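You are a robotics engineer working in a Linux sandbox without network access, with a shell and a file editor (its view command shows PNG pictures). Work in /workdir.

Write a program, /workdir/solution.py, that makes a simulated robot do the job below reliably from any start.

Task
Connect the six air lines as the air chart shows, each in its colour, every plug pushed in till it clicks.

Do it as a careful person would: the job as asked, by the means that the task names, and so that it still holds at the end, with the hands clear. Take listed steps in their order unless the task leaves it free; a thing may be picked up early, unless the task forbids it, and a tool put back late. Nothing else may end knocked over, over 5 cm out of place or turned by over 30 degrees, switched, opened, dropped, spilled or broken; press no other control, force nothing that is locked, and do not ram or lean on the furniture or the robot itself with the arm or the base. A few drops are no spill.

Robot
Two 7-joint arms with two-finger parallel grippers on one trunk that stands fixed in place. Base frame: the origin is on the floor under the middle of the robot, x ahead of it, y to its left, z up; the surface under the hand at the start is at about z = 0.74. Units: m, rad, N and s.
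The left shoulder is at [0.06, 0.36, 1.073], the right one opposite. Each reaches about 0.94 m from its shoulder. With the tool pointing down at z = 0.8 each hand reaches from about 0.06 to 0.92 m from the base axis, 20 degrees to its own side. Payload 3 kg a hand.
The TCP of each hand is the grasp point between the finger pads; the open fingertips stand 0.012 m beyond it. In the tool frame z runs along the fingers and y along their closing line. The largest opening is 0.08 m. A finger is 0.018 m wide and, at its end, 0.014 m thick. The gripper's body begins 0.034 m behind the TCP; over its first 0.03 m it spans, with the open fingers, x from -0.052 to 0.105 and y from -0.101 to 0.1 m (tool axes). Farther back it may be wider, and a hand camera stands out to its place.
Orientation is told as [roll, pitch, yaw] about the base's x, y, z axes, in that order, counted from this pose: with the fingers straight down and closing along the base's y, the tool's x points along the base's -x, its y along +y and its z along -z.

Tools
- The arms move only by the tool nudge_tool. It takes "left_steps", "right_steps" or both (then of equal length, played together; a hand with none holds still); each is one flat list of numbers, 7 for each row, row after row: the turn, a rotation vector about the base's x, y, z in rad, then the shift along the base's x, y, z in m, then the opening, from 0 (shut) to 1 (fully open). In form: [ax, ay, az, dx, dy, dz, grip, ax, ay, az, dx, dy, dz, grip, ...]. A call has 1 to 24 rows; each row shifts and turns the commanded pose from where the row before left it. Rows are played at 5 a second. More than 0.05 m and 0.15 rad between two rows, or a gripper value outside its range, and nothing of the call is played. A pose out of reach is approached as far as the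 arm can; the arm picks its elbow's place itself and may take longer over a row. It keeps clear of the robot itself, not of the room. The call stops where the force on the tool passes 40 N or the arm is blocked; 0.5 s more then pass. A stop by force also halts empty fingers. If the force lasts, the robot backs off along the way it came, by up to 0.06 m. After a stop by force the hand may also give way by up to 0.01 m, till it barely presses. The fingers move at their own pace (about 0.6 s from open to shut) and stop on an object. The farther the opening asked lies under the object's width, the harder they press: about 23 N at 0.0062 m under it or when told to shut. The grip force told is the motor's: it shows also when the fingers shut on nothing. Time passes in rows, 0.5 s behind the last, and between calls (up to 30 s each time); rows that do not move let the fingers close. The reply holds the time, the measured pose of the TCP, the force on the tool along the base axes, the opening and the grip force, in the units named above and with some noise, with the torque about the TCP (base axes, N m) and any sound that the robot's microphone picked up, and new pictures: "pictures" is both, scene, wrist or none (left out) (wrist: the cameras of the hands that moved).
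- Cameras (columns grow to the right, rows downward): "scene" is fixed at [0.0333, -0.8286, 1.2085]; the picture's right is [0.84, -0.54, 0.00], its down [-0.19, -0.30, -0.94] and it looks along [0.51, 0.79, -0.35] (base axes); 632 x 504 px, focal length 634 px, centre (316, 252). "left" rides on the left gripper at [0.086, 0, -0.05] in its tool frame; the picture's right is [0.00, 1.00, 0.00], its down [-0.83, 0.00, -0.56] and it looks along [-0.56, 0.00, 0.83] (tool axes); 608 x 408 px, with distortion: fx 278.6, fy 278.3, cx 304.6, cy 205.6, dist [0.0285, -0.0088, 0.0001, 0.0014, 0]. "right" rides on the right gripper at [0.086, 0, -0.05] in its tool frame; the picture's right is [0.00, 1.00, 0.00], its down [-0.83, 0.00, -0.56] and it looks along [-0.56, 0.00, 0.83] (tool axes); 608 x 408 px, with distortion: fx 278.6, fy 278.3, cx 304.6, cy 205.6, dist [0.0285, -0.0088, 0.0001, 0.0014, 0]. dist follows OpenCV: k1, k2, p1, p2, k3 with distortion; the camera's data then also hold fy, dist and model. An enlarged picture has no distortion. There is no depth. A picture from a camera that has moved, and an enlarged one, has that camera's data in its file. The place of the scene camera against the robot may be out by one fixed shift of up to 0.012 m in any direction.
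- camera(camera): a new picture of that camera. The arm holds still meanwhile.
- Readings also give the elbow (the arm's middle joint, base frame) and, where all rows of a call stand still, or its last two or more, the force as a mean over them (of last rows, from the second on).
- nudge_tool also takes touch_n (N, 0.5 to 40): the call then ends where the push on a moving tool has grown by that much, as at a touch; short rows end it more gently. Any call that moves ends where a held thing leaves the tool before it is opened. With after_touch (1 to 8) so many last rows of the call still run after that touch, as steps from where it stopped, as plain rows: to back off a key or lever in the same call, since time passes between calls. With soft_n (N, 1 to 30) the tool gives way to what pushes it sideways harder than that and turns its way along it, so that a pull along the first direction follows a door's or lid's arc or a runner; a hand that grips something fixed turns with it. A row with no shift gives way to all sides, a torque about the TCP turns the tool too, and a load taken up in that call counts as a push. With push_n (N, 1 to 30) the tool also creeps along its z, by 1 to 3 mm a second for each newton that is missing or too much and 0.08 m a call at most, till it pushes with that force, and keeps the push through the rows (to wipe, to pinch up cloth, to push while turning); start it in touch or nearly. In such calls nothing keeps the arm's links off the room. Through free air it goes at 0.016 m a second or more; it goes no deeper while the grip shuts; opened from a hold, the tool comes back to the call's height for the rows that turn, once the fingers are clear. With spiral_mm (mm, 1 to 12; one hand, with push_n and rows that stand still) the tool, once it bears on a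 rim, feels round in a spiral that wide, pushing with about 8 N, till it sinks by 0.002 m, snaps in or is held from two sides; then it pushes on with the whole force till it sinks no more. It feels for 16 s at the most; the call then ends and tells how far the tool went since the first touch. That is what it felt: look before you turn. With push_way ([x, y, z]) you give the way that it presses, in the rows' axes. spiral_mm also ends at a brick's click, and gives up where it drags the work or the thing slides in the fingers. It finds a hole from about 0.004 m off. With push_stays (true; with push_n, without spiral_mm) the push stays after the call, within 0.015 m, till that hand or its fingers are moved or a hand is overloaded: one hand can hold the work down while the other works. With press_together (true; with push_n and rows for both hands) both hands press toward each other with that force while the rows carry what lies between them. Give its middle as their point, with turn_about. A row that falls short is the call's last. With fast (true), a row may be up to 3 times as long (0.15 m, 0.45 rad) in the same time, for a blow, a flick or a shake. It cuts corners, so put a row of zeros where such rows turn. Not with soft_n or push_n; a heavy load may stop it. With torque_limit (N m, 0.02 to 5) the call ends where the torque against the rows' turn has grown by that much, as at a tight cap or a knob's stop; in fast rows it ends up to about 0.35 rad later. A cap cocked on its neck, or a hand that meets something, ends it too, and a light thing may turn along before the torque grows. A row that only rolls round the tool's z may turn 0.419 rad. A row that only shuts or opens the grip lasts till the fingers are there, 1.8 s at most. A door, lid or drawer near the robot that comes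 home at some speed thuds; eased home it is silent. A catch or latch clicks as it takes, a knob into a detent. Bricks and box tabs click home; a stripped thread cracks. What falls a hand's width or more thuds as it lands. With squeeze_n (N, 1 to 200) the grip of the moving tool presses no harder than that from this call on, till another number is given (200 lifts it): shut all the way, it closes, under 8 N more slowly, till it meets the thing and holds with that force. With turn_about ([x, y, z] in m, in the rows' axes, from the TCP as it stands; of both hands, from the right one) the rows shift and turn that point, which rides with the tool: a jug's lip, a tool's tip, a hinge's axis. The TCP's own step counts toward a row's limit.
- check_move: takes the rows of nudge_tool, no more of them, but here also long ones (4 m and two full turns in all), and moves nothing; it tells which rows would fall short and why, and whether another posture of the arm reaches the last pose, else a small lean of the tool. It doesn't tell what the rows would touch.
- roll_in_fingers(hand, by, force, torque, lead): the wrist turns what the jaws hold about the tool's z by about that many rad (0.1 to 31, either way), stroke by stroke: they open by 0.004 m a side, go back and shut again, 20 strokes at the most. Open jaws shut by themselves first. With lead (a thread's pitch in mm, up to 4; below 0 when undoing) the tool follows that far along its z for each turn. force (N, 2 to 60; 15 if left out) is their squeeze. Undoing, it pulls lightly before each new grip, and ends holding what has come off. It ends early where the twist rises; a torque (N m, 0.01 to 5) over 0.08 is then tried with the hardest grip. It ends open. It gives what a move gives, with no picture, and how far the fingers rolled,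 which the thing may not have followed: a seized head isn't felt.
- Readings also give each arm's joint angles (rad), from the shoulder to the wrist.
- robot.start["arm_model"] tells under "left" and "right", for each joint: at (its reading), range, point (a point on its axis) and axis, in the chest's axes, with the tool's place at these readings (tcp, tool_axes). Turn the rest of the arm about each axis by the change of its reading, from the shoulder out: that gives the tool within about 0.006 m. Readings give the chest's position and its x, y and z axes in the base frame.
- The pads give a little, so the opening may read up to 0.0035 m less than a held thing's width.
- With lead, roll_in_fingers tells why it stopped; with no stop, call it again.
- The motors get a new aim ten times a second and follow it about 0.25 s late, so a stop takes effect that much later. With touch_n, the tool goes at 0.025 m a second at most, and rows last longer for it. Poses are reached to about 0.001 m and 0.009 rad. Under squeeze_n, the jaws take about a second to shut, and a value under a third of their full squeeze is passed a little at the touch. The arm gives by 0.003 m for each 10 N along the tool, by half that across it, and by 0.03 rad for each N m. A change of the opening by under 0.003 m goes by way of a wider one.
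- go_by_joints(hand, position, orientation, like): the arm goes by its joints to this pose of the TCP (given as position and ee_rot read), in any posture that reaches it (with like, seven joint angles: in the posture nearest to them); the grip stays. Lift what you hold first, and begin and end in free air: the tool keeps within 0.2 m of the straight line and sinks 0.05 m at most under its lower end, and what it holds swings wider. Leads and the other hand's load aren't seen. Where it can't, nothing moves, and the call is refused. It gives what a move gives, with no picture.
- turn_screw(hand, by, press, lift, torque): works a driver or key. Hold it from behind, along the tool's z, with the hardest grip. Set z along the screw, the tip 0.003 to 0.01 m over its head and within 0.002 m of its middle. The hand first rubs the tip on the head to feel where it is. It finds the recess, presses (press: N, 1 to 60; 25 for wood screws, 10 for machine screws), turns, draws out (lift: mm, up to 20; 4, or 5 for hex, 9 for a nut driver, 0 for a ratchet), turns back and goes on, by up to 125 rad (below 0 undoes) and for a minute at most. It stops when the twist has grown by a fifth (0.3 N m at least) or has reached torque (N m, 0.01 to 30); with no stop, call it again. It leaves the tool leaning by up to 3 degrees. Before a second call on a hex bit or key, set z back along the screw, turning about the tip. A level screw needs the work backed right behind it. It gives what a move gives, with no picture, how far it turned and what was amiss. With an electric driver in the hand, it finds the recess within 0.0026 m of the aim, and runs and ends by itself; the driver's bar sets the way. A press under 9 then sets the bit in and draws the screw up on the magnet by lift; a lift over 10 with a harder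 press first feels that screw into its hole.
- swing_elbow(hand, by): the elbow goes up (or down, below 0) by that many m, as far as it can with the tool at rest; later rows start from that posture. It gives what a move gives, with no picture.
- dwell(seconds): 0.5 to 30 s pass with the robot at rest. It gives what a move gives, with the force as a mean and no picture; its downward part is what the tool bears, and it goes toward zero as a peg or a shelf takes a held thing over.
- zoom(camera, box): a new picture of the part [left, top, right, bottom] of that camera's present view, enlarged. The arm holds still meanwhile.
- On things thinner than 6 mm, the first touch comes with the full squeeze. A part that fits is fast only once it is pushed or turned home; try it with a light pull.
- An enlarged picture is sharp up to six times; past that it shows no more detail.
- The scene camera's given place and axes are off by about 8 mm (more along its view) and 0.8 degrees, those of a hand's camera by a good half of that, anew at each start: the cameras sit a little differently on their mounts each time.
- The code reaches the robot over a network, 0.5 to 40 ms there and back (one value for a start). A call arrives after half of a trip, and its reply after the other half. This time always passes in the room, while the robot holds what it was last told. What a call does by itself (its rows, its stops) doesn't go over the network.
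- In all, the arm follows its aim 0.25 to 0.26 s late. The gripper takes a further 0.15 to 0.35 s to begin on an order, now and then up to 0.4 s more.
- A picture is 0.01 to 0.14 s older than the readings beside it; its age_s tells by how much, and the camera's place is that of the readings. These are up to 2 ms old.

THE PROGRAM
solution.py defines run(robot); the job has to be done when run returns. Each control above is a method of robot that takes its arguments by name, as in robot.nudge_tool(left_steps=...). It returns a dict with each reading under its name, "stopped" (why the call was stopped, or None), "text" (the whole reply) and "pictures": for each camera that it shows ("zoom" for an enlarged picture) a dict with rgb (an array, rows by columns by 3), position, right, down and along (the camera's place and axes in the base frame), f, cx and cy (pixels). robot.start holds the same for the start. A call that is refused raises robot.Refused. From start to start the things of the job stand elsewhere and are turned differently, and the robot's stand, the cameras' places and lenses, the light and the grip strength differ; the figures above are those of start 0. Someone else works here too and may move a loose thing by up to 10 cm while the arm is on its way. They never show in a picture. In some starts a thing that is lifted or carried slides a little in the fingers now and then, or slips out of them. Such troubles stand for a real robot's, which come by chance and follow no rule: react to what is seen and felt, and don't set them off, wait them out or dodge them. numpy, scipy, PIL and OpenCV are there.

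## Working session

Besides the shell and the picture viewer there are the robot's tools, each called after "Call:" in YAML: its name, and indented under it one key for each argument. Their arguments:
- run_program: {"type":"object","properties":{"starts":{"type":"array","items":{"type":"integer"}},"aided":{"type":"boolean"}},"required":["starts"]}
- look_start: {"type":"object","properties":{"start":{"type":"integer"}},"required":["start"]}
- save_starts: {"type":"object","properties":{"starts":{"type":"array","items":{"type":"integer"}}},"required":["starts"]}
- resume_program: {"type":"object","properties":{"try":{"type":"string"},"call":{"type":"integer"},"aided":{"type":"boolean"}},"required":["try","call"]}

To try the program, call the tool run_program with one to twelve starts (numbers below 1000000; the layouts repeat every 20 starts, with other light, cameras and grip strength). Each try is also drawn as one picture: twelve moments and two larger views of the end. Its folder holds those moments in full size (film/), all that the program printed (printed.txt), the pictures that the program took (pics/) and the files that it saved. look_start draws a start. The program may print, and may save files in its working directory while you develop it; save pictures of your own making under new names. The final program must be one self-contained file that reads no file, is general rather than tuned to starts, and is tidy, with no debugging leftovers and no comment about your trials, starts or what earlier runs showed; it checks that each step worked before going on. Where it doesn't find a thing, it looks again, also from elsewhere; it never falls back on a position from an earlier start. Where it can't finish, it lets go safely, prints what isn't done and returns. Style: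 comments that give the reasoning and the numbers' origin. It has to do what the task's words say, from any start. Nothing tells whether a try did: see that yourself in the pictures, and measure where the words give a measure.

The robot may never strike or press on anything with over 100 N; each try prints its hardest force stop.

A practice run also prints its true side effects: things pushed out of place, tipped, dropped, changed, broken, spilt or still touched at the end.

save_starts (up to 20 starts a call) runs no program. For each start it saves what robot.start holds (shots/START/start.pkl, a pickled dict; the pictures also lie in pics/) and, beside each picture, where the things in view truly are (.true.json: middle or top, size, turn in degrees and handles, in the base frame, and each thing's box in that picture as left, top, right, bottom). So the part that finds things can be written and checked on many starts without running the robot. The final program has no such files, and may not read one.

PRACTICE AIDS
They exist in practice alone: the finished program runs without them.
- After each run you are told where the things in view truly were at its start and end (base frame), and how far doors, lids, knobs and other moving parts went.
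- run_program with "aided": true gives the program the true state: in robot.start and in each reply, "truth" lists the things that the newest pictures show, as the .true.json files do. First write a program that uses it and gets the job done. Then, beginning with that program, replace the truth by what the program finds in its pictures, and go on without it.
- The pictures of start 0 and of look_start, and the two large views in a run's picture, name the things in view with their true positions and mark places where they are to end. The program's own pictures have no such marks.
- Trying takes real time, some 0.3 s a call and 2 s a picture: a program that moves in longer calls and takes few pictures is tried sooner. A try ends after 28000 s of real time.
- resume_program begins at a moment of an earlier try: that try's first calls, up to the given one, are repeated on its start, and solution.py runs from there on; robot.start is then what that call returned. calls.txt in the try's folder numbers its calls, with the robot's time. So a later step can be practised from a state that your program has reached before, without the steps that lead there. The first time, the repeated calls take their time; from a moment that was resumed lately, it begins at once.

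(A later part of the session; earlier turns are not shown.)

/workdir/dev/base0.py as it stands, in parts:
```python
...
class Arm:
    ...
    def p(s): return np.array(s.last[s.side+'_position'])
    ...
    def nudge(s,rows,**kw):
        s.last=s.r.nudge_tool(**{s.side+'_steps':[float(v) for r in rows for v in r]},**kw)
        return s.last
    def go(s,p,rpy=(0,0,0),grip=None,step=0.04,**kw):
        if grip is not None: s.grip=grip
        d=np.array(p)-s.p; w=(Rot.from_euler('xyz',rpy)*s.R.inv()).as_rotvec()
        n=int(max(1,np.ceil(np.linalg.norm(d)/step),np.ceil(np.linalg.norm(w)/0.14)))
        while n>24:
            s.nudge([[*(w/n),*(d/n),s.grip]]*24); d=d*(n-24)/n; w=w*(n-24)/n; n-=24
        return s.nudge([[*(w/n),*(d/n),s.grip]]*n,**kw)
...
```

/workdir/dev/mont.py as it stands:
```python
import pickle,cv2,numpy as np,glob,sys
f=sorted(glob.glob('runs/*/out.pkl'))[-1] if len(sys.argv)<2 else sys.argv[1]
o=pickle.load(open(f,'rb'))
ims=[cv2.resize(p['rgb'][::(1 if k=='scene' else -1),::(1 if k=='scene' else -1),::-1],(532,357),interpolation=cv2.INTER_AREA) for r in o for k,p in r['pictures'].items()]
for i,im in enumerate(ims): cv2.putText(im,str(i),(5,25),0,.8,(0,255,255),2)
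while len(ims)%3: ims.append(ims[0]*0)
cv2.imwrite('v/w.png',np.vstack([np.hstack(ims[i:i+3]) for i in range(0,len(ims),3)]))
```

Call:
run_program:
  starts: [0]
  aided: true

```text
start 0: the program ran to its end; ended at 32 s after 45 calls; force stops 0; side effects: none; picture: runs/004_start0/film.png
truly, at the start (base frame, m): blue air line middle [0.315, 0.012, 0.744]; blue air plug middle [0.413, 0.034, 0.747], turned -104.0 degrees; blue air plug middle [0.391, -0.053, 0.747], turned -104.0 degrees; red air line middle [0.518, 0.391, 0.744]; red air plug middle [0.617, 0.407, 0.747], turned -108.0 degrees; red air plug middle [0.589, 0.321, 0.747], turned -107.0 degrees; green air line middle [0.415, 0.139, 0.744]; green air plug middle [0.499, 0.194, 0.747], turned -84.0 degrees; green air plug middle [0.508, 0.104, 0.747], turned -84.0 degrees; red air line middle [0.342, -0.308, 0.746]; red air plug middle [0.435, -0.272, 0.747], turned -94.0 degrees; red air plug middle [0.427, -0.353, 0.747], turned -90.0 degrees; green air line middle [0.409, -0.326, 0.744]; green air plug middle [0.509, -0.327, 0.747], turned -118.0 degrees; green air plug middle [0.466, -0.407, 0.747], turned -117.0 degrees; yellow air line middle [0.345, -0.184, 0.744]
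truly, at the end (base frame, m): blue air line middle [0.317, 0.009, 0.744]; blue air plug middle [0.412, 0.017, 0.747], turned -112.0 degrees; blue air plug middle [0.391, -0.053, 0.747], turned -104.0 degrees; red air line middle [0.518, 0.391, 0.744]; red air plug middle [0.617, 0.407, 0.747], turned -108.0 degrees; red air plug middle [0.589, 0.321, 0.747], turned -107.0 degrees; green air line middle [0.454, 0.063, 0.755]; green air plug middle [0.542, 0.101, 0.775], turned -90.0 degrees; green air plug middle [0.542, 0.048, 0.746], turned -72.0 degrees; red air line middle [0.342, -0.308, 0.746]; red air plug middle [0.435, -0.272, 0.747], turned -94.0 degrees; red air plug middle [0.427, -0.353, 0.747], turned -90.0 degrees; green air line middle [0.409, -0.326, 0.744]; green air plug middle [0.509, -0.327, 0.747], turned -118.0 degrees; green air plug middle [0.466, -0.407, 0.747], turned -117.0 degrees; yellow air line middle [0.345, -0.184, 0.744]
7 t 17.5 p [0.523, 0.1013, 0.7813] r [0.0, 0.0, -0.007] F [-10.0, -1.1, 2.8] T [0.02, -0.02, -0.03] w 0.0122 22.7 stop None {}
8 t 18.2 p [0.5231, 0.1012, 0.7814] r [0.0, 0.002, -0.007] F [-12.5, 0.6, 4.2] T [-0.02, -0.01, 0.01] w 0.0122 22.8 stop None {}
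9 t 18.9 p [0.5233, 0.1012, 0.7815] r [0.0, 0.003, -0.007] F [-16.9, 0.9, 5.0] T [-0.01, 0.0, 0.01] w 0.0122 22.3 stop None {}
10 t 19.6 p [0.529, 0.101, 0.7819] r [-0.002, -0.002, -0.005] F [-3.7, 0.2, 1.9] T [0.02, -0.06, 0.02] w 0.012 22.5 stop None {}
11 t 20.3 p [0.5295, 0.101, 0.7819] r [-0.002, -0.002, -0.005] F [-6.3, -0.2, 1.9] T [-0.04, -0.04, 0.03] w 0.0122 23.2 stop None {}
12 t 21.0 p [0.5297, 0.1012, 0.782] r [-0.002, -0.002, -0.005] F [-7.1, -0.3, 2.3] T [-0.01, -0.02, -0.01] w 0.0122 22.9 stop None {}
13 t 21.8 p [0.5302, 0.1012, 0.782] r [0.0, 0.0, -0.003] F [-9.5, 1.1, 2.4] T [0.04, -0.04, 0.07] w 0.0122 23.4 stop None {}
14 t 22.5 p [0.5307, 0.1011, 0.7817] r [0.0, 0.0, -0.007] F [-10.8, 0.5, 4.4] T [0.0, -0.05, 0.02] w 0.0122 23.1 stop None {}
15 t 23.2 p [0.5309, 0.1012, 0.7817] r [0.0, 0.0, -0.007] F [-11.8, -0.5, 1.9] T [-0.03, 0.02, 0.01] w 0.0122 23.3 stop None {}
16 t 23.9 p [0.5315, 0.1012, 0.7819] r [0.0, 0.002, -0.005] F [-12.7, 1.8, 4.3] T [-0.03, -0.03, 0.02] w 0.0122 23.4 stop None {}
17 t 24.6 p [0.5328, 0.1012, 0.7819] r [0.0, 0.001, -0.009] F [-10.9, -1.7, 3.9] T [-0.02, 0.02, -0.02] w 0.0122 22.9 stop None {}
18 t 25.3 p [0.5341, 0.1012, 0.7819] r [0.0, 0.001, -0.006] F [-10.1, 0.8, 3.6] T [0.01, 0.01, 0.02] w 0.0122 22.9 stop None {'heard': 'snap'}
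['heard: snap'] ['stopped', 'text', 'time_s', 'heard', 'truth', 'pictures']
19 t 26.0 p [0.535, 0.1012, 0.782] r [0.0, 0.002, -0.007] F [-10.9, 0.7, 3.8] T [0.0, -0.01, 0.01] w 0.0122 23.0 stop None {}
20 t 26.7 p [0.5351, 0.1012, 0.782] r [0.0, 0.004, -0.007] F [-12.7, 1.6, 4.0] T [0.05, 0.05, 0.04] w 0.0122 23.2 stop None {}
21 t 27.4 p [0.5351, 0.1012, 0.782] r [0.002, 0.005, -0.005] F [-15.6, 3.2, 5.0] T [0.01, 0.02, 0.08] w 0.0122 22.9 stop None {}
in
      green air line [0.454, 0.063, 0.755] None None 0.774
      green air plug [0.542, 0.101, 0.775] -90.0 92 None
      green air plug [0.542, 0.048, 0.746] -72.0 90 None
open t 29.4 p [0.5351, 0.1012, 0.7821] r [0.002, 0.005, -0.005] F [0.1, 0.8, 0.8] T [0.02, 0.02, 0.03] w 0.02 0.2 stop None {}
off
      green air line [0.454, 0.063, 0.755] None None 0.774
      green air plug [0.542, 0.101, 0.775] -90.0 92 None
      green air plug [0.542, 0.048, 0.746] -72.0 90 None
```

```bash
cd /workdir; python dev/mont.py; cut -c1-170 $(ls -d runs/*|tail -1)/printed.txt | head -48
```

```text
 t 2.8 p [0.4607, -0.1891, 0.9002] r [-0.002, -0.298, 1.452] F [-0.1, 0.0, -0.3] T [0.0, 0.04, -0.01] w 0.0799 0.0 stop None {}
down t 6.9 p [0.492, 0.1925, 0.7535] r [0.0, 0.002, 0.108] F [0.2, -0.2, -0.5] T [0.0, 0.02, 0.0] w 0.032 0.0 stop None {}
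shut t 8.0 p [0.4913, 0.1925, 0.7536] r [0.0, -0.007, 0.11] F [0.3, -0.2, 0.2] T [-0.02, 0.01, 0.0] w 0.0124 22.6 stop None {}
gripped
      green air line [0.414, 0.139, 0.744] None None 0.747
      green air plug [0.498, 0.193, 0.747] -84.0 90 None
      green air plug [0.508, 0.104, 0.747] -84.0 90 None
lift t 8.8 p [0.4925, 0.1936, 0.7822] r [0.0, 0.002, 0.1] F [-0.5, 0.2, 0.1] T [0.03, -0.02, -0.03] w 0.0124 22.7 stop None {}
front t 11.0 p [0.5109, 0.1012, 0.782] r [0.004, 0.005, -0.003] F [-0.2, 0.2, -0.5] T [-0.03, -0.01, 0.0] w 0.0124 22.8 stop None {}
front
      green air line [0.434, 0.068, 0.756] None None 0.775
      green air plug [0.518, 0.101, 0.775] -91.0 89 None
      green air plug [0.523, 0.071, 0.747] -64.0 90 None
 t 11.8 p [0.5189, 0.1012, 0.7812] r [-0.002, -0.002, -0.003] F [1.2, 1.1, -0.6] T [-0.02, -0.01, 0.0] w 0.0124 23.6 stop None {}
0 t 12.5 p [0.5205, 0.1015, 0.7812] r [-0.002, -0.002, -0.003] F [-0.5, -0.7, 0.2] T [0.04, -0.05, 0.0] w 0.0124 22.8 stop None {}
1 t 13.2 p [0.5211, 0.1011, 0.781] r [-0.002, -0.002, -0.003] F [-0.4, 0.2, -0.2] T [0.02, -0.04, -0.02] w 0.0122 22.8 stop None {}
2 t 13.9 p [0.5223, 0.1012, 0.7813] r [-0.002, -0.003, -0.003] F [-1.0, -0.1, -0.9] T [-0.02, -0.04, 0.03] w 0.0122 22.7 stop None {}
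3 t 14.7 p [0.5225, 0.1013, 0.7813] r [-0.002, -0.002, -0.005] F [-2.9, -0.6, 1.9] T [-0.01, 0.02, -0.02] w 0.0122 23.8 stop None {}
4 t 15.4 p [0.5226, 0.1013, 0.7813] r [-0.002, -0.002, -0.005] F [-3.1, -0.5, 0.8] T [0.0, -0.03, 0.02] w 0.0122 23.2 stop None {}
5 t 16.1 p [0.5228, 0.1013, 0.7813] r [-0.002, 0.0, -0.005] F [-6.5, 0.0, 2.4] T [0.01, -0.04, 0.01] w 0.0122 23.3 stop None {}
6 t 16.8 p [0.5229, 0.1012, 0.7813] r [0.0, 0.0, -0.005] F [-9.6, 1.0, 2.7] T [0.02, -0.05, 0.01] w 0.0122 22.6 stop None {}
7 t 17.5 p [0.523, 0.1013, 0.7813] r [0.0, 0.0, -0.007] F [-10.0, -1.1, 2.8] T [0.02, -0.02, -0.03] w 0.0122 22.7 stop None {}
8 t 18.2 p [0.5231, 0.1012, 0.7814] r [0.0, 0.002, -0.007] F [-12.5, 0.6, 4.2] T [-0.02, -0.01, 0.01] w 0.0122 22.8 stop None {}
9 t 18.9 p [0.5233, 0.1012, 0.7815] r [0.0, 0.003, -0.007] F [-16.9, 0.9, 5.0] T [-0.01, 0.0, 0.01] w 0.0122 22.3 stop None {}
10 t 19.6 p [0.529, 0.101, 0.7819] r [-0.002, -0.002, -0.005] F [-3.7, 0.2, 1.9] T [0.02, -0.06, 0.02] w 0.012 22.5 stop None {}
11 t 20.3 p [0.5295, 0.101, 0.7819] r [-0.002, -0.002, -0.005] F [-6.3, -0.2, 1.9] T [-0.04, -0.04, 0.03] w 0.0122 23.2 stop None {}
12 t 21.0 p [0.5297, 0.1012, 0.782] r [-0.002, -0.002, -0.005] F [-7.1, -0.3, 2.3] T [-0.01, -0.02, -0.01] w 0.0122 22.9 stop None {}
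13 t 21.8 p [0.5302, 0.1012, 0.782] r [0.0, 0.0, -0.003] F [-9.5, 1.1, 2.4] T [0.04, -0.04, 0.07] w 0.0122 23.4 stop None {}
14 t 22.5 p [0.5307, 0.1011, 0.7817] r [0.0, 0.0, -0.007] F [-10.8, 0.5, 4.4] T [0.0, -0.05, 0.02] w 0.0122 23.1 stop None {}
15 t 23.2 p [0.5309, 0.1012, 0.7817] r [0.0, 0.0, -0.007] F [-11.8, -0.5, 1.9] T [-0.03, 0.02, 0.01] w 0.0122 23.3 stop None {}
16 t 23.9 p [0.5315, 0.1012, 0.7819] r [0.0, 0.002, -0.005] F [-12.7, 1.8, 4.3] T [-0.03, -0.03, 0.02] w 0.0122 23.4 stop None {}
17 t 24.6 p [0.5328, 0.1012, 0.7819] r [0.0, 0.001, -0.009] F [-10.9, -1.7, 3.9] T [-0.02, 0.02, -0.02] w 0.0122 22.9 stop None {}
18 t 25.3 p [0.5341, 0.1012, 0.7819] r [0.0, 0.001, -0.006] F [-10.1, 0.8, 3.6] T [0.01, 0.01, 0.02] w 0.0122 22.9 stop None {'heard': 'snap'}
['heard: snap'] ['stopped', 'text', 'time_s', 'heard', 'truth', 'pictures']
19 t 26.0 p [0.535, 0.1012, 0.782] r [0.0, 0.002, -0.007] F [-10.9, 0.7, 3.8] T [0.0, -0.01, 0.01] w 0.0122 23.0 stop None {}
20 t 26.7 p [0.5351, 0.1012, 0.782] r [0.0, 0.004, -0.007] F [-12.7, 1.6, 4.0] T [0.05, 0.05, 0.04] w 0.0122 23.2 stop None {}
21 t 27.4 p [0.5351, 0.1012, 0.782] r [0.002, 0.005, -0.005] F [-15.6, 3.2, 5.0] T [0.01, 0.02, 0.08] w 0.0122 22.9 stop None {}
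in
      green air line [0.454, 0.063, 0.755] None None 0.774
      green air plug [0.542, 0.101, 0.775] -90.0 92 None
      green air plug [0.542, 0.048, 0.746] -72.0 90 None
open t 29.4 p [0.5351, 0.1012, 0.7821] r [0.002, 0.005, -0.005] F [0.1, 0.8, 0.8] T [0.02, 0.02, 0.03] w 0.02 0.2 stop None {}
off
      green air line [0.454, 0.063, 0.755] None None 0.774
      green air plug [0.542, 0.101, 0.775] -90.0 92 None
      green air plug [0.542, 0.048, 0.746] -72.0 90 None
```

View /workdir/v/w.png

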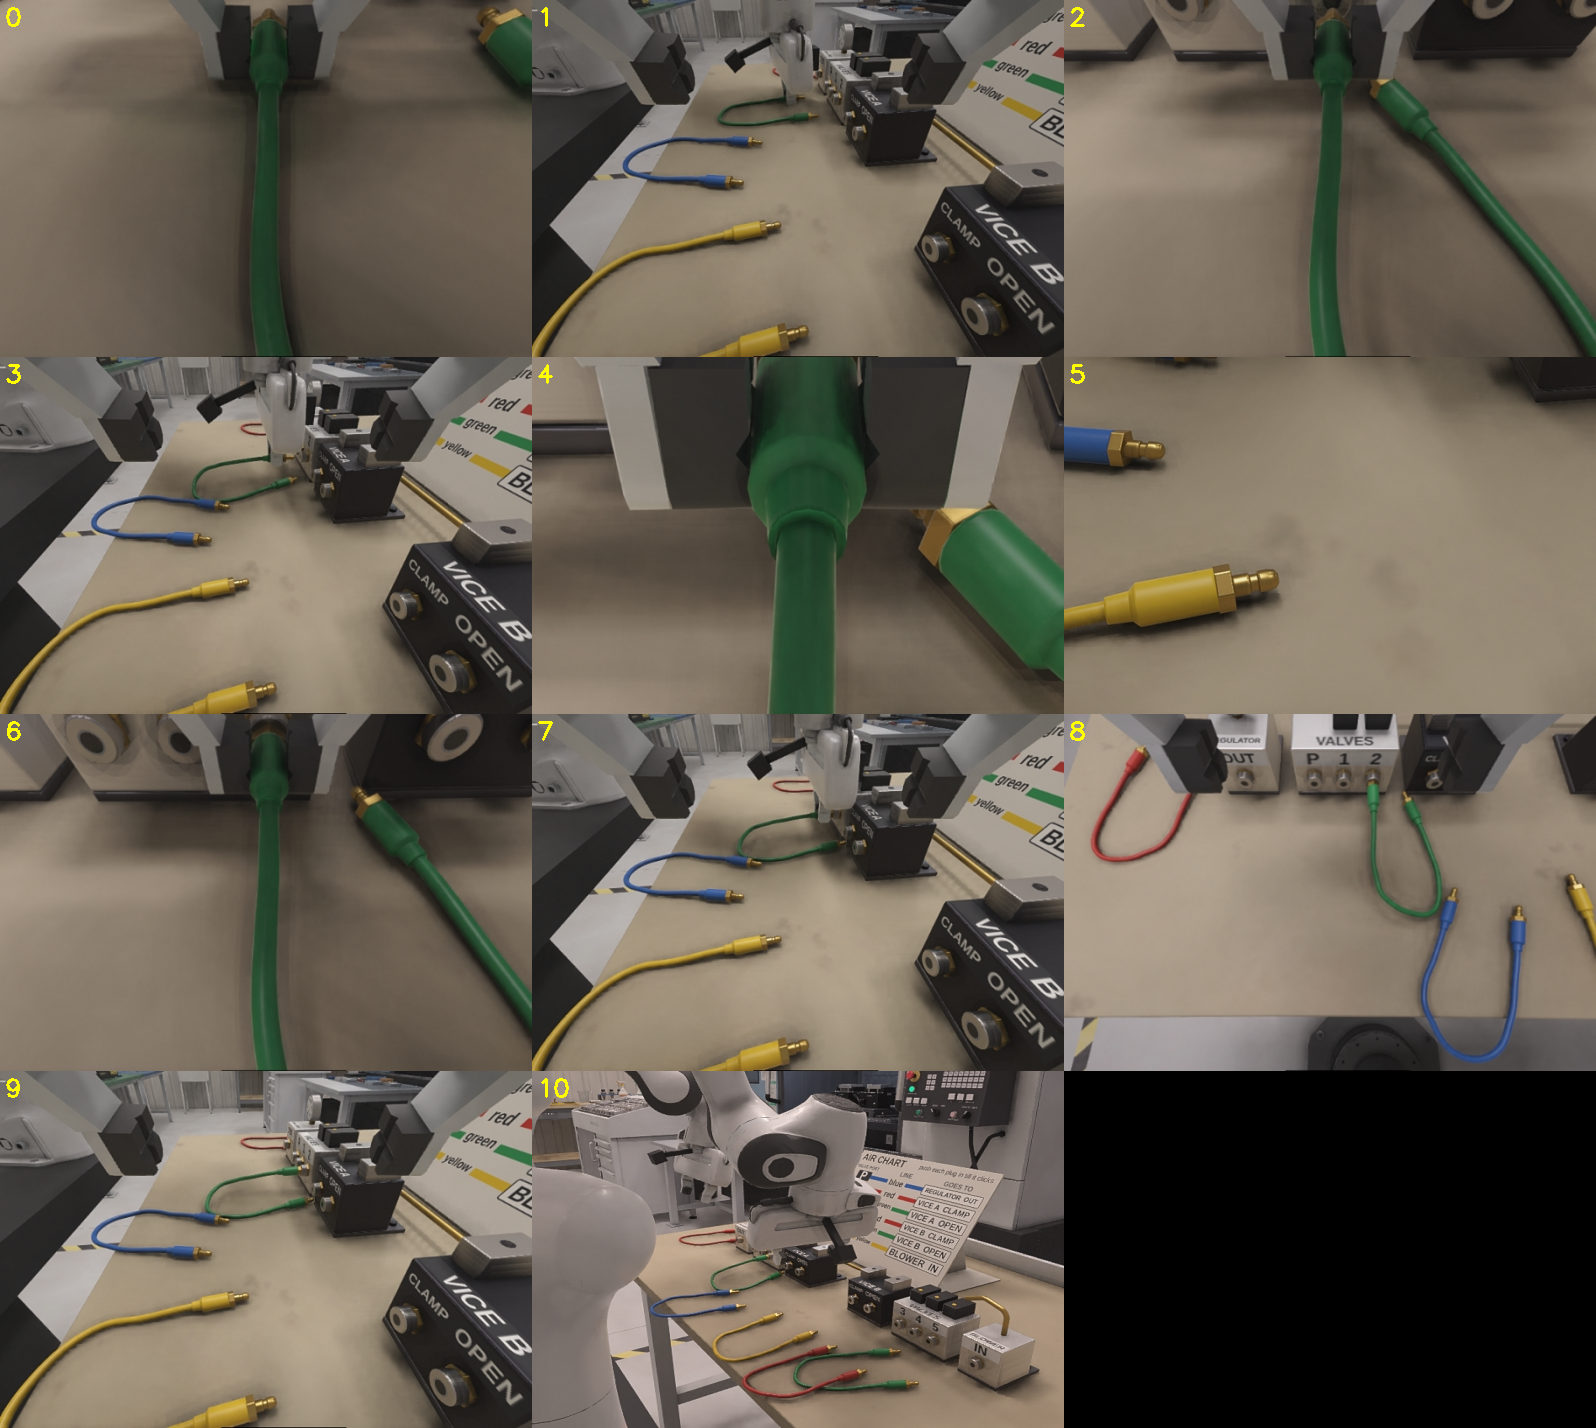

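```bash
cd /workdir; cat dev/base0.py > solution.py; cat >> solution.py <<'EOF'
def run(robot):
    R=Arm(robot,'right'); L=Arm(robot,'left')
    out=[]
    def snap(tag,keep=True):
        r=robot.camera(camera='scene')
        if keep: out.append(robot.camera(camera='right'))
        print(tag,L.p.round(3),[(t['centre'],t.get('yaw',-90)+90,t.get('tilt')) for t in r['truth'] if 'green' in t['name'] and t['centre'][1]>-.15])
    R.go([0.40,-0.19,0.90],(0,-0.45,1.55))
    a=np.radians(6); d=np.array([np.cos(a),np.sin(a),0])
    g=np.array([.499,.194,.753])-.007*d
    L.go(g+[0,0,.06],(0,0,a),grip=.4); L.go(g,(0,0,a))
    L.nudge([[0]*6+[0]]); L.grip=0
    for z in (.80,.85,.9,.95,1.0):
        L.go([.47,.194,z],step=.02); L.nudge([[0]*7]*3); snap('up')
    L.go([.36,.22,.9],step=.02);L.go([.36,.22,.78],step=.02); snap('down')
    for x in (.39,.42,.45,.48,.51):
        L.go([x,.22,.78],step=.02); snap('fwd',x>.5)
    robot.dwell(seconds=10); snap('wait',False)
    for x in (.48,.45,.42,.39):
        L.go([x,.22,.78],step=.02); snap('back',x<.4)
    for y in (.25,.28,.31,.34,.37):
        L.go([.39,y,.78],step=.02); snap('side',y>.36)
    for x in (.42,.45,.48,.51):
        L.go([x,.37,.78],step=.02); snap('fwd',x>.5)
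    robot.dwell(seconds=10); snap('wait',False)
    L.go([.42,.37,.78],step=.02)
    for yaw in (-.7,-1.4,.7,1.4):
        L.go([.42,.37,.78],(0,0,yaw),step=.02); snap('yaw%.1f'%yaw,yaw in(-1.4,1.4))
    pickle.dump(out,open('out.pkl','wb'))
EOF
```

```text
(no output)
```

Call:
run_program:
  starts: [0]
  aided: true

```text
start 0: the program ran to its end; ended at 71 s after 83 calls; force stops 0; side effects: al green1 line a is still touched; picture: runs/005_start0/film.png
truly, at the start (base frame, m): blue air line middle [0.315, 0.012, 0.744]; blue air plug middle [0.413, 0.034, 0.747], turned -104.0 degrees; blue air plug middle [0.391, -0.053, 0.747], turned -104.0 degrees; red air line middle [0.518, 0.391, 0.744]; red air plug middle [0.617, 0.407, 0.747], turned -108.0 degrees; red air plug middle [0.589, 0.321, 0.747], turned -107.0 degrees; green air line middle [0.415, 0.139, 0.744]; green air plug middle [0.499, 0.194, 0.747], turned -84.0 degrees; green air plug middle [0.508, 0.104, 0.747], turned -84.0 degrees; red air line middle [0.342, -0.308, 0.746]; red air plug middle [0.435, -0.272, 0.747], turned -94.0 degrees; red air plug middle [0.427, -0.353, 0.747], turned -90.0 degrees; green air line middle [0.409, -0.326, 0.744]; green air plug middle [0.509, -0.327, 0.747], turned -118.0 degrees; green air plug middle [0.466, -0.407, 0.747], turned -117.0 degrees; yellow air line middle [0.345, -0.184, 0.744]
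truly, at the end (base frame, m): blue air line middle [0.315, 0.012, 0.744]; blue air plug middle [0.413, 0.034, 0.747], turned -104.0 degrees; blue air plug middle [0.391, -0.053, 0.747], turned -104.0 degrees; red air line middle [0.518, 0.391, 0.744]; red air plug middle [0.617, 0.407, 0.747], turned -108.0 degrees; red air plug middle [0.589, 0.321, 0.747], turned -107.0 degrees; green air line middle [0.442, 0.264, 0.755]; green air plug middle [0.422, 0.377, 0.774], turned -10.0 degrees; green air plug middle [0.544, 0.301, 0.747], turned -43.0 degrees; red air line middle [0.342, -0.308, 0.746]; red air plug middle [0.435, -0.272, 0.747], turned -94.0 degrees; red air plug middle [0.427, -0.353, 0.747], turned -90.0 degrees; green air line middle [0.409, -0.326, 0.744]; green air plug middle [0.509, -0.327, 0.747], turned -118.0 degrees; green air plug middle [0.466, -0.407, 0.747], turned -117.0 degrees; yellow air line middle [0.345, -0.184, 0.744]
0, None), ([0.517, 0.22, 0.774], 0.0, 90), ([0.456, 0.084, 0.747], -37.0, 90)]
wait [0.51 0.22 0.78] [([0.407, 0.183, 0.755], 0, None), ([0.517, 0.22, 0.774], 0.0, 90), ([0.456, 0.084, 0.747], -37.0, 90)]
back [0.48  0.221 0.78 ] [([0.39, 0.174, 0.755], 0, None), ([0.488, 0.221, 0.775], 0.0, 90), ([0.459, 0.086, 0.747], -28.0, 90)]
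back [0.45  0.219 0.78 ] [([0.368, 0.17, 0.755], 0, None), ([0.458, 0.219, 0.774], 0.0, 90), ([0.454, 0.103, 0.747], -13.0, 90)]
back [0.42 0.22 0.78] [([0.342, 0.171, 0.755], 0, None), ([0.427, 0.22, 0.775], 0.0, 90), ([0.435, 0.121, 0.747], -3.0, 90)]
back [0.389 0.22  0.78 ] [([0.314, 0.172, 0.755], 0, None), ([0.397, 0.22, 0.775], 0.0, 90), ([0.409, 0.133, 0.747], 3.0, 90)]
side [0.39 0.25 0.78] [([0.31, 0.2, 0.755], 0, None), ([0.397, 0.25, 0.774], 0.0, 90), ([0.4, 0.14, 0.747], -9.0, 90)]
side [0.39 0.28 0.78] [([0.306, 0.231, 0.755], 0, None), ([0.397, 0.28, 0.775], 0.0, 90), ([0.387, 0.158, 0.747], -17.0, 90)]
side [0.39  0.309 0.78 ] [([0.303, 0.259, 0.755], 0, None), ([0.397, 0.309, 0.775], 0.0, 90), ([0.38, 0.179, 0.747], -21.0, 90)]
side [0.39 0.34 0.78] [([0.3, 0.292, 0.755], 0, None), ([0.397, 0.34, 0.774], 0.0, 90), ([0.374, 0.209, 0.747], -23.0, 90)]
side [0.391 0.37  0.78 ] [([0.3, 0.322, 0.755], 0, None), ([0.398, 0.37, 0.774], 0.0, 90), ([0.372, 0.237, 0.747], -25.0, 90)]
fwd [0.42  0.37  0.781] [([0.32, 0.331, 0.756], 0, None), ([0.427, 0.37, 0.775], 0.0, 90), ([0.374, 0.237, 0.747], -32.0, 90)]
fwd [0.45  0.37  0.779] [([0.346, 0.333, 0.755], 0, None), ([0.457, 0.37, 0.774], 0.0, 90), ([0.389, 0.23, 0.747], -41.0, 90)]
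fwd [0.48 0.37 0.78] [([0.373, 0.334, 0.755], 0, None), ([0.487, 0.371, 0.775], 0.0, 90), ([0.405, 0.224, 0.747], -48.0, 90)]
fwd [0.51  0.369 0.78 ] [([0.4, 0.333, 0.755], 0, None), ([0.517, 0.369, 0.774], 0.0, 90), ([0.424, 0.219, 0.747], -53.0, 90)]
wait [0.51  0.369 0.78 ] [([0.401, 0.334, 0.755], 0, None), ([0.518, 0.37, 0.774], 0.0, 90), ([0.424, 0.219, 0.747], -53.0, 90)]
yaw-0.7 [0.42  0.369 0.78 ] [([0.333, 0.379, 0.755], 0, None), ([0.425, 0.365, 0.775], -40.0, 90), ([0.389, 0.293, 0.747], -32.0, 90)]
yaw-1.4 [0.42 0.37 0.78] [([0.362, 0.431, 0.755], 0, None), ([0.421, 0.363, 0.774], -80.0, 90), ([0.359, 0.332, 0.747], -66.0, 90)]
yaw0.7 [0.42 0.37 0.78] [([0.371, 0.278, 0.755], 0, None), ([0.426, 0.375, 0.774], 39.0, 90), ([0.474, 0.25, 0.747], 12.0, 90)]
yaw1.4 [0.42 0.37 0.78] [([0.442, 0.264, 0.755], 0, None), ([0.422, 0.377, 0.774], 80.0, 90), ([0.544, 0.301, 0.747], 47.0, 90)]
```

```bash
cd /workdir; python dev/mont.py; cut -c1-170 $(ls -d runs/*|tail -1)/printed.txt | head -12
```

```text
up [0.471 0.194 0.8  ] [([0.393, 0.15, 0.764], 0, None), ([0.478, 0.194, 0.794], 0.0, 90), ([0.486, 0.106, 0.747], -1.0, 90)]
up [0.469 0.194 0.85 ] [([0.387, 0.155, 0.801], 0, None), ([0.477, 0.194, 0.845], 0.0, 90), ([0.472, 0.108, 0.749], -16.0, 76)]
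up [0.47  0.194 0.9  ] [([0.38, 0.162, 0.841], 0, None), ([0.477, 0.194, 0.894], 0.0, 90), ([0.444, 0.112, 0.755], -44.0, 58)]
up [0.47  0.194 0.949] [([0.373, 0.168, 0.88], 0, None), ([0.477, 0.194, 0.944], 1.0, 90), ([0.409, 0.124, 0.761], -70.0, 35)]
up [0.47  0.194 1.   ] [([0.375, 0.171, 0.926], 0, None), ([0.477, 0.194, 0.995], 0.0, 90), ([0.41, 0.13, 0.803], -74.0, 33)]
down [0.359 0.219 0.78 ] [([0.282, 0.174, 0.755], 0, None), ([0.366, 0.219, 0.774], 0.0, 90), ([0.376, 0.136, 0.747], 3.0, 90)]
fwd [0.391 0.22  0.78 ] [([0.304, 0.18, 0.755], 0, None), ([0.399, 0.22, 0.774], 0.0, 90), ([0.387, 0.127, 0.747], -5.0, 90)]
fwd [0.42  0.219 0.78 ] [([0.329, 0.179, 0.756], 0, None), ([0.427, 0.219, 0.774], 0.0, 90), ([0.406, 0.114, 0.747], -12.0, 90)]
fwd [0.45 0.22 0.78] [([0.355, 0.181, 0.756], 0, None), ([0.457, 0.22, 0.775], 0.0, 90), ([0.424, 0.102, 0.747], -21.0, 90)]
fwd [0.48  0.219 0.78 ] [([0.381, 0.18, 0.755], 0, None), ([0.487, 0.219, 0.775], 0.0, 90), ([0.441, 0.092, 0.747], -29.0, 90)]
fwd [0.51 0.22 0.78] [([0.407, 0.182, 0.755], 0, None), ([0.517, 0.22, 0.774], 0.0, 90), ([0.456, 0.084, 0.747], -37.0, 90)]
wait [0.51 0.22 0.78] [([0.407, 0.183, 0.755], 0, None), ([0.517, 0.22, 0.774], 0.0, 90), ([0.456, 0.084, 0.747], -37.0, 90)]
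```

View /workdir/v/w.png

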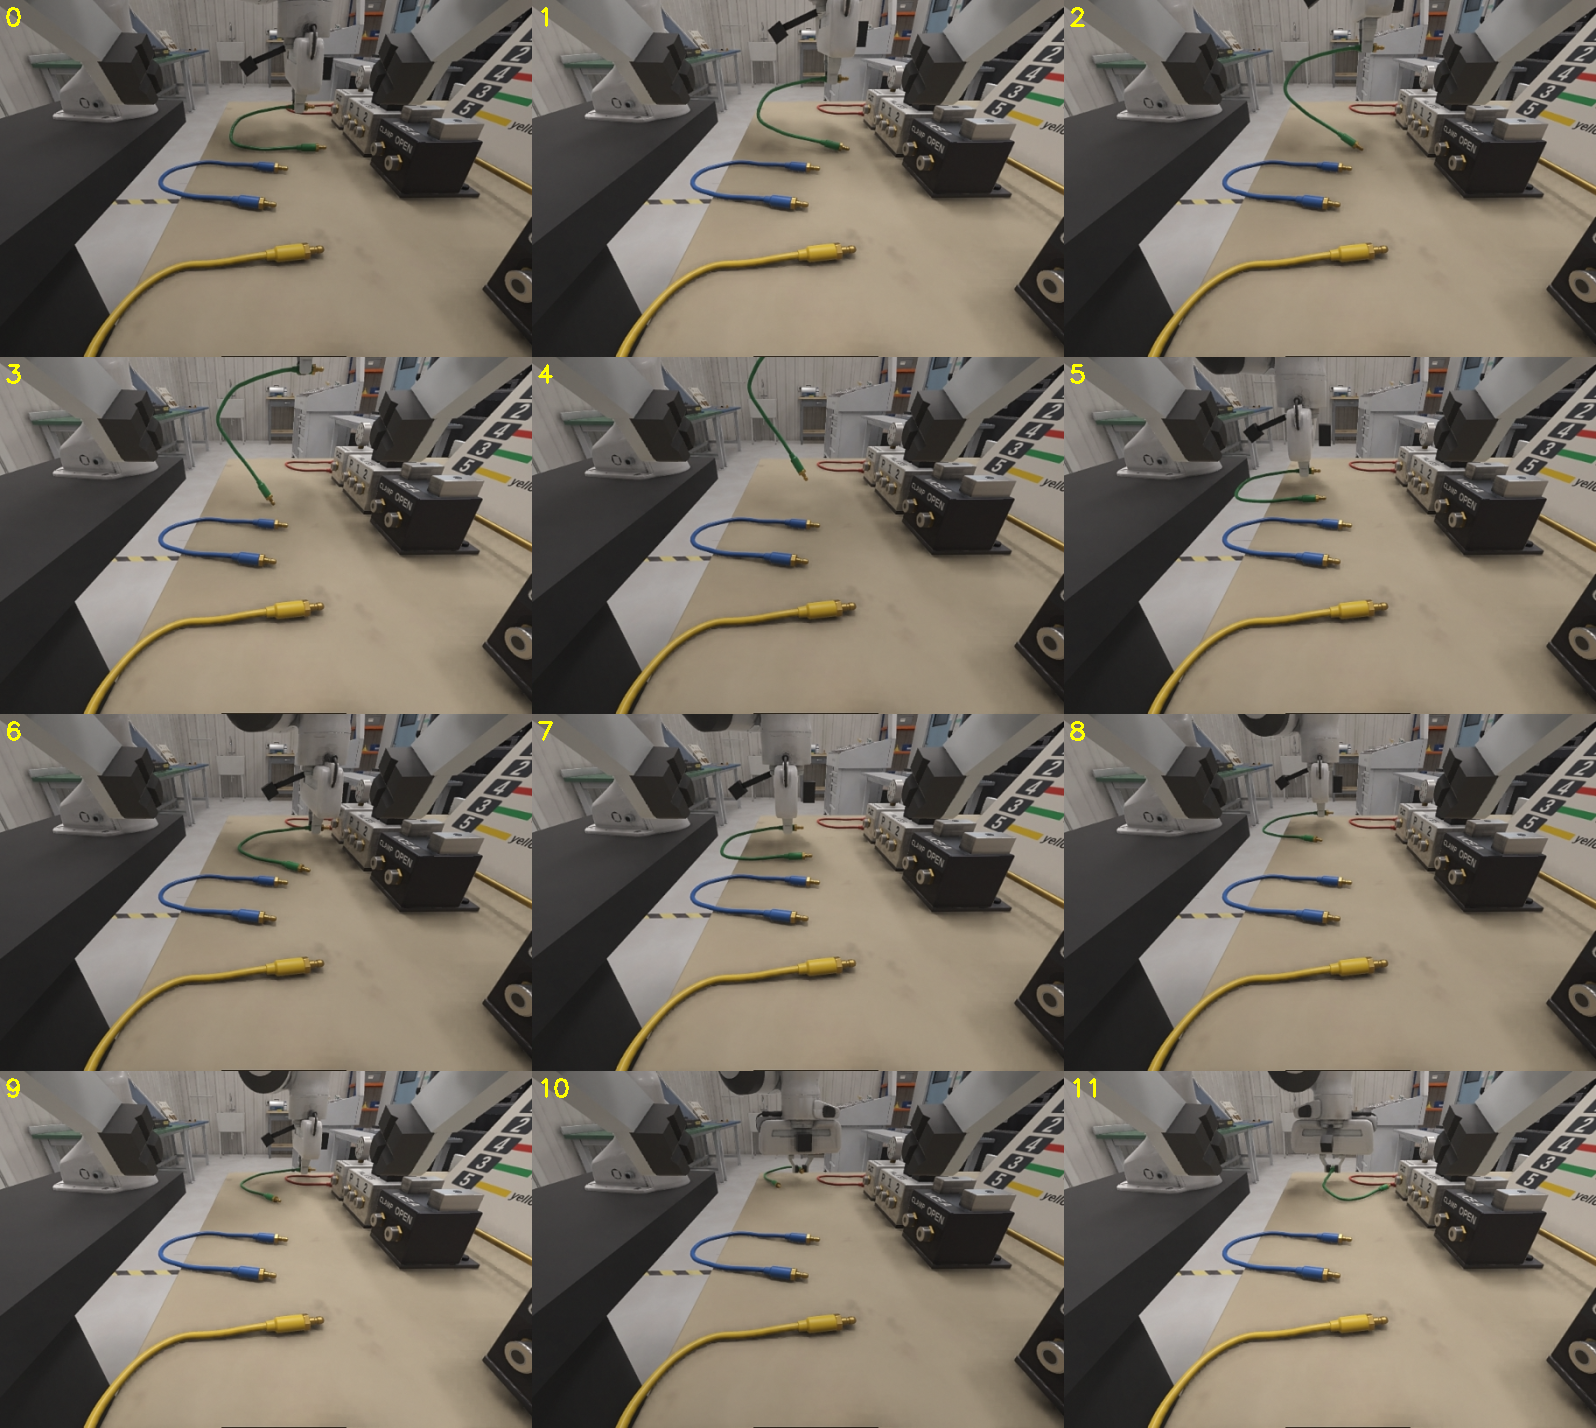

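```bash
cd /workdir
cat > dev/t_col.py <<'EOF'
import sys;sys.path.insert(0,'dev')
from t_ba import *
import json
H=np.zeros((600,600,3));N=np.zeros((600,600))
tabs=[]
for s in range(20):
    d=pickle.load(open(f'shots/{s}/start.pkl','rb'))
    for c in ['left','right']:
        p=d['pictures'][c];im=p['rgb'].astype(np.float32)
        th=json.load(open(f'shots/{s}/pics/000_{c}.true.json'))['things']
        m=np.zeros(im.shape[:2],bool)
        for t in th:
            if 'box' in t:
                l,tp,r,b=t['box'];m[max(0,tp-4):b+4,max(0,l-4):r+4]=1
        if m.sum()<500: continue
        px=im[m];tab=np.median(px,0);tabs.append(tab)
        L=np.log((px+6)/(tab+6));u=L[:,0]-L[:,1];v=L[:,1]-L[:,2]
        i=np.clip((1.8-v)*170,0,599).astype(int);j=np.clip((u+1.7)*170,0,599).astype(int)
        np.add.at(H,(i,j),px/tab*np.array([160,145,120]));np.add.at(N,(i,j),1)
H=H/np.maximum(N,1)[...,None];D=np.clip(np.log1p(N)*60,0,255)[...,None]*np.ones(3)
out=np.hstack([H[:,:,::-1],D]).clip(0,255).astype(np.uint8)
for k in (-1,-.5,0,.5,1):
  for o in (0,600):
    cv2.line(out,(o+int((k+1.7)*170),0),(o+int((k+1.7)*170),599),(90,90,90));cv2.line(out,(o,int((1.8-k)*170)),(o+599,int((1.8-k)*170)),(90,90,90))
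cv2.imwrite('v/w.png',out);tabs=np.array(tabs);print(tabs.min(0),tabs.max(0),np.log(tabs[:,0]/tabs[:,1]).min(),np.log(tabs[:,0]/tabs[:,1]).max(),np.log(tabs[:,1]/tabs[:,2]).min(),np.log(tabs[:,1]/tabs[:,2]).max())
# line lengths
for s in range(20):
    th=json.load(open(f'shots/{s}/pics/000_scene.true.json'))['things']
    print(s,' '.join(f"{t['name'][0]}({t['centre'][0]:.2f},{t['centre'][1]:.2f})" for t in sorted(th,key=lambda t:-t['centre'][1]) if 'line' in t['name']))
EOF
python dev/t_col.py
```

```text
[80. 76. 63.] [195. 185. 163.] 0.031748667 0.19530877 0.10629461 0.3107198
0 r(0.52,0.39) g(0.41,0.14) b(0.32,0.01) y(0.34,-0.18) r(0.34,-0.31) g(0.41,-0.33)
1 r(0.44,0.40) g(0.46,0.17) b(0.42,0.01) y(0.36,-0.05) r(0.43,-0.10) g(0.35,-0.26)
2 r(0.55,0.49) g(0.43,0.39) b(0.51,0.11) y(0.51,-0.04) r(0.40,-0.06) g(0.51,-0.22)
3 r(0.44,0.40) g(0.46,0.25) b(0.38,-0.02) y(0.47,-0.03) r(0.42,-0.22) g(0.47,-0.40)
4 r(0.54,0.35) g(0.52,0.13) b(0.39,0.10) y(0.49,-0.13) r(0.51,-0.16) g(0.42,-0.37)
5 r(0.41,0.38) g(0.40,0.19) b(0.32,0.03) y(0.43,-0.11) r(0.36,-0.22) g(0.41,-0.49)
6 r(0.38,0.29) g(0.33,0.10) b(0.28,0.04) y(0.41,-0.07) r(0.32,-0.34) g(0.30,-0.49)
7 r(0.59,0.54) g(0.51,0.26) b(0.43,0.14) y(0.53,0.11) r(0.46,-0.09) g(0.39,-0.23)
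8 r(0.51,0.45) g(0.44,0.25) y(0.52,0.06) b(0.43,0.02) r(0.45,-0.24) g(0.49,-0.33)
9 r(0.63,0.40) g(0.46,0.20) b(0.49,-0.07) y(0.56,-0.17) r(0.46,-0.33) g(0.49,-0.43)
10 r(0.45,0.42) g(0.42,0.11) b(0.33,0.04) y(0.36,-0.11) r(0.41,-0.19) g(0.35,-0.41)
11 r(0.40,0.24) g(0.43,0.22) b(0.35,0.10) y(0.42,-0.04) r(0.41,-0.20) g(0.34,-0.40)
12 r(0.47,0.34) g(0.44,0.18) b(0.35,0.09) y(0.40,-0.14) r(0.37,-0.26) g(0.47,-0.39)
13 r(0.52,0.23) g(0.44,0.12) b(0.52,-0.00) y(0.43,-0.25) r(0.47,-0.38) g(0.45,-0.52)
14 r(0.53,0.42) g(0.45,0.22) b(0.48,-0.03) y(0.46,-0.13) r(0.34,-0.29) g(0.35,-0.41)
15 r(0.45,0.35) g(0.40,0.22) b(0.43,0.04) y(0.39,-0.07) r(0.42,-0.27) g(0.40,-0.41)
16 r(0.32,0.31) g(0.37,0.20) b(0.25,0.19) y(0.35,-0.05) r(0.28,-0.16) g(0.36,-0.34)
17 r(0.47,0.32) g(0.38,0.26) b(0.35,0.11) y(0.33,-0.08) r(0.36,-0.19) g(0.45,-0.33)
18 r(0.41,0.35) g(0.37,0.10) b(0.30,0.00) y(0.41,-0.06) r(0.38,-0.21) g(0.36,-0.35)
19 r(0.66,0.49) g(0.52,0.20) b(0.50,0.18) y(0.49,0.07) r(0.54,-0.14) g(0.46,-0.34)
```

View /workdir/v/w.png

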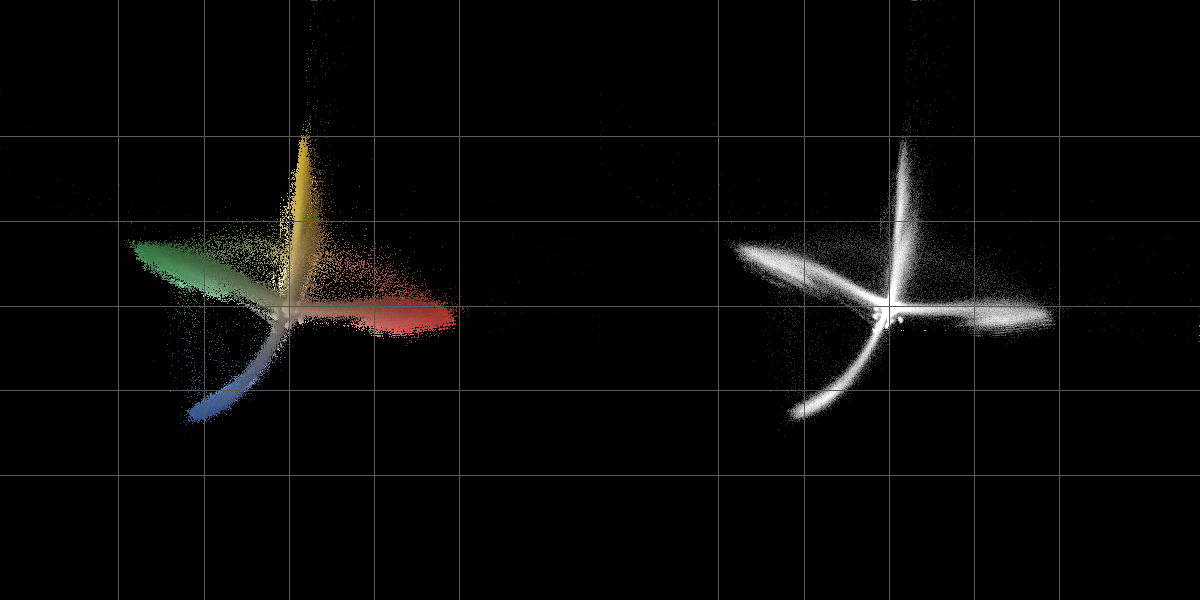

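```bash
cd /workdir; cat dev/base0.py > solution.py; cat >> solution.py <<'EOF'
def run(robot):
    R=Arm(robot,'right'); L=Arm(robot,'left')
    out=[]
    R.go([0.40,-0.12,0.88],(0,-0.55,1.5708))
    L.go([0.45,0.2,0.86],grip=.15); L.nudge([[0]*6+[.15]]); out.append(L.last); out.append(robot.camera(camera='right'))
    out.append(robot.zoom(camera='right',box=[204,110,504,312]))
    L.go([0.40,0.2,0.86],(0,0,-1.5708)); L.nudge([[0]*6+[.15]]); out.append(L.last); out.append(robot.zoom(camera='right',box=[154,110,454,312]))
    R.go([0.45,-0.4,0.95])
    def probe(A,y,z,yaw=0,x0=.51):
        A.go([x0,y-.1,.86],(0,0,yaw),grip=.15);A.go([x0,y-.1,z],(0,0,yaw))
        r=A.nudge([[0,0,0,.004,0,0,.15]]*int((.566-x0)/.004),touch_n=2.5)
        print(y,z,yaw,'x',round(A.p[0]-.5526,4),r[A.side+'_contact_force'],r[A.side+'_ft_torque'],bool(r['stopped']))
        A.go([x0,y-.1,z],(0,0,yaw));A.go([x0,y-.1,.86],(0,0,yaw))
    for y in (.35,.269,.235,.201,.129,.085): probe(L,y,.7975)
    probe(L,.235,.770,0,.49);probe(L,.235,.770,.5,.45);probe(L,.235,.770,1.0,.42)
    L.go([.45,.4,.95])
    for y in (-.085,-.129,-.201,-.235,-.35): probe(R,y,.7975)
    pickle.dump(out,open('out.pkl','wb'))
EOF
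```

```text
(no output)
```

Call:
run_program:
  starts: [0]

```text
start 0: the program crashed; ended at 65 s after 47 calls; force stops 0; side effects: none; picture: runs/006_start0/film.png
truly, at the start (base frame, m): blue air line middle [0.315, 0.012, 0.744]; blue air plug middle [0.413, 0.034, 0.747], turned -104.0 degrees; blue air plug middle [0.391, -0.053, 0.747], turned -104.0 degrees; red air line middle [0.518, 0.391, 0.744]; red air plug middle [0.617, 0.407, 0.747], turned -108.0 degrees; red air plug middle [0.589, 0.321, 0.747], turned -107.0 degrees; green air line middle [0.415, 0.139, 0.744]; green air plug middle [0.499, 0.194, 0.747], turned -84.0 degrees; green air plug middle [0.508, 0.104, 0.747], turned -84.0 degrees; red air line middle [0.342, -0.308, 0.746]; red air plug middle [0.435, -0.272, 0.747], turned -94.0 degrees; red air plug middle [0.427, -0.353, 0.747], turned -90.0 degrees; green air line middle [0.409, -0.326, 0.744]; green air plug middle [0.509, -0.327, 0.747], turned -118.0 degrees; green air plug middle [0.466, -0.407, 0.747], turned -117.0 degrees; yellow air line middle [0.345, -0.184, 0.744]
truly, at the end (base frame, m): blue air line middle [0.315, 0.012, 0.744]; blue air plug middle [0.413, 0.034, 0.747], turned -104.0 degrees; blue air plug middle [0.391, -0.053, 0.747], turned -104.0 degrees; red air line middle [0.518, 0.391, 0.744]; red air plug middle [0.617, 0.407, 0.747], turned -108.0 degrees; red air plug middle [0.589, 0.321, 0.747], turned -107.0 degrees; green air line middle [0.415, 0.139, 0.744]; green air plug middle [0.499, 0.194, 0.747], turned -84.0 degrees; green air plug middle [0.508, 0.104, 0.747], turned -84.0 degrees; red air line middle [0.342, -0.308, 0.746]; red air plug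 middle [0.435, -0.272, 0.747], turned -94.0 degrees; red air plug middle [0.427, -0.353, 0.747], turned -90.0 degrees; green air line middle [0.409, -0.326, 0.744]; green air plug middle [0.509, -0.327, 0.747], turned -118.0 degrees; green air plug middle [0.466, -0.407, 0.747], turned -117.0 degrees; yellow air line middle [0.345, -0.184, 0.744]
0.35 0.7975 0 x -0.0038 [-0.9, -0.4, -0.4] [0.0, 0.01, -0.01] True
0.269 0.7975 0 x 0.0027 [-0.8, 0.0, -0.2] [-0.02, -0.01, 0.03] True
0.235 0.7975 0 x 0.0026 [-0.5, 0.1, 0.2] [0.02, -0.02, 0.01] True
0.201 0.7975 0 x 0.0027 [-0.9, -0.4, -1.6] [-0.03, 0.01, 0.01] True
0.129 0.7975 0 x 0.003 [-0.1, 0.8, -0.1] [-0.03, 0.01, -0.01] True
0.085 0.7975 0 x 0.0026 [-2.1, -0.7, 0.8] [0.0, 0.0, 0.0] True
0.235 0.77 0 x -0.0154 [1.0, -0.5, 0.3] [0.01, 0.01, -0.02] True
Traceback (most recent call last):
  File "solution.py", line 38, in run
    probe(L,.235,.770,0,.49);probe(L,.235,.770,.5,.45);probe(L,.235,.770,1.0,.42)
                             ~~~~~^^^^^^^^^^^^^^^^^^^^
  File "solution.py", line 34, in probe
    r=A.nudge([[0,0,0,.004,0,0,.15]]*int((.566-x0)/.004),touch_n=2.5)
  File "solution.py", line 12, in nudge
    s.last=s.r.nudge_tool(**{s.side+'_steps':[float(v) for r in rows for v in r]},**kw)
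           ~~~~~~~~~~~~~~^^^^^^^^^^^^^^^^^^^^^^^^^^^^^^^^^^^^^^^^^^^^^^^^^^^^^^^^^^^^^^
Refused: steps must be a list of 7 to 168 entries
```

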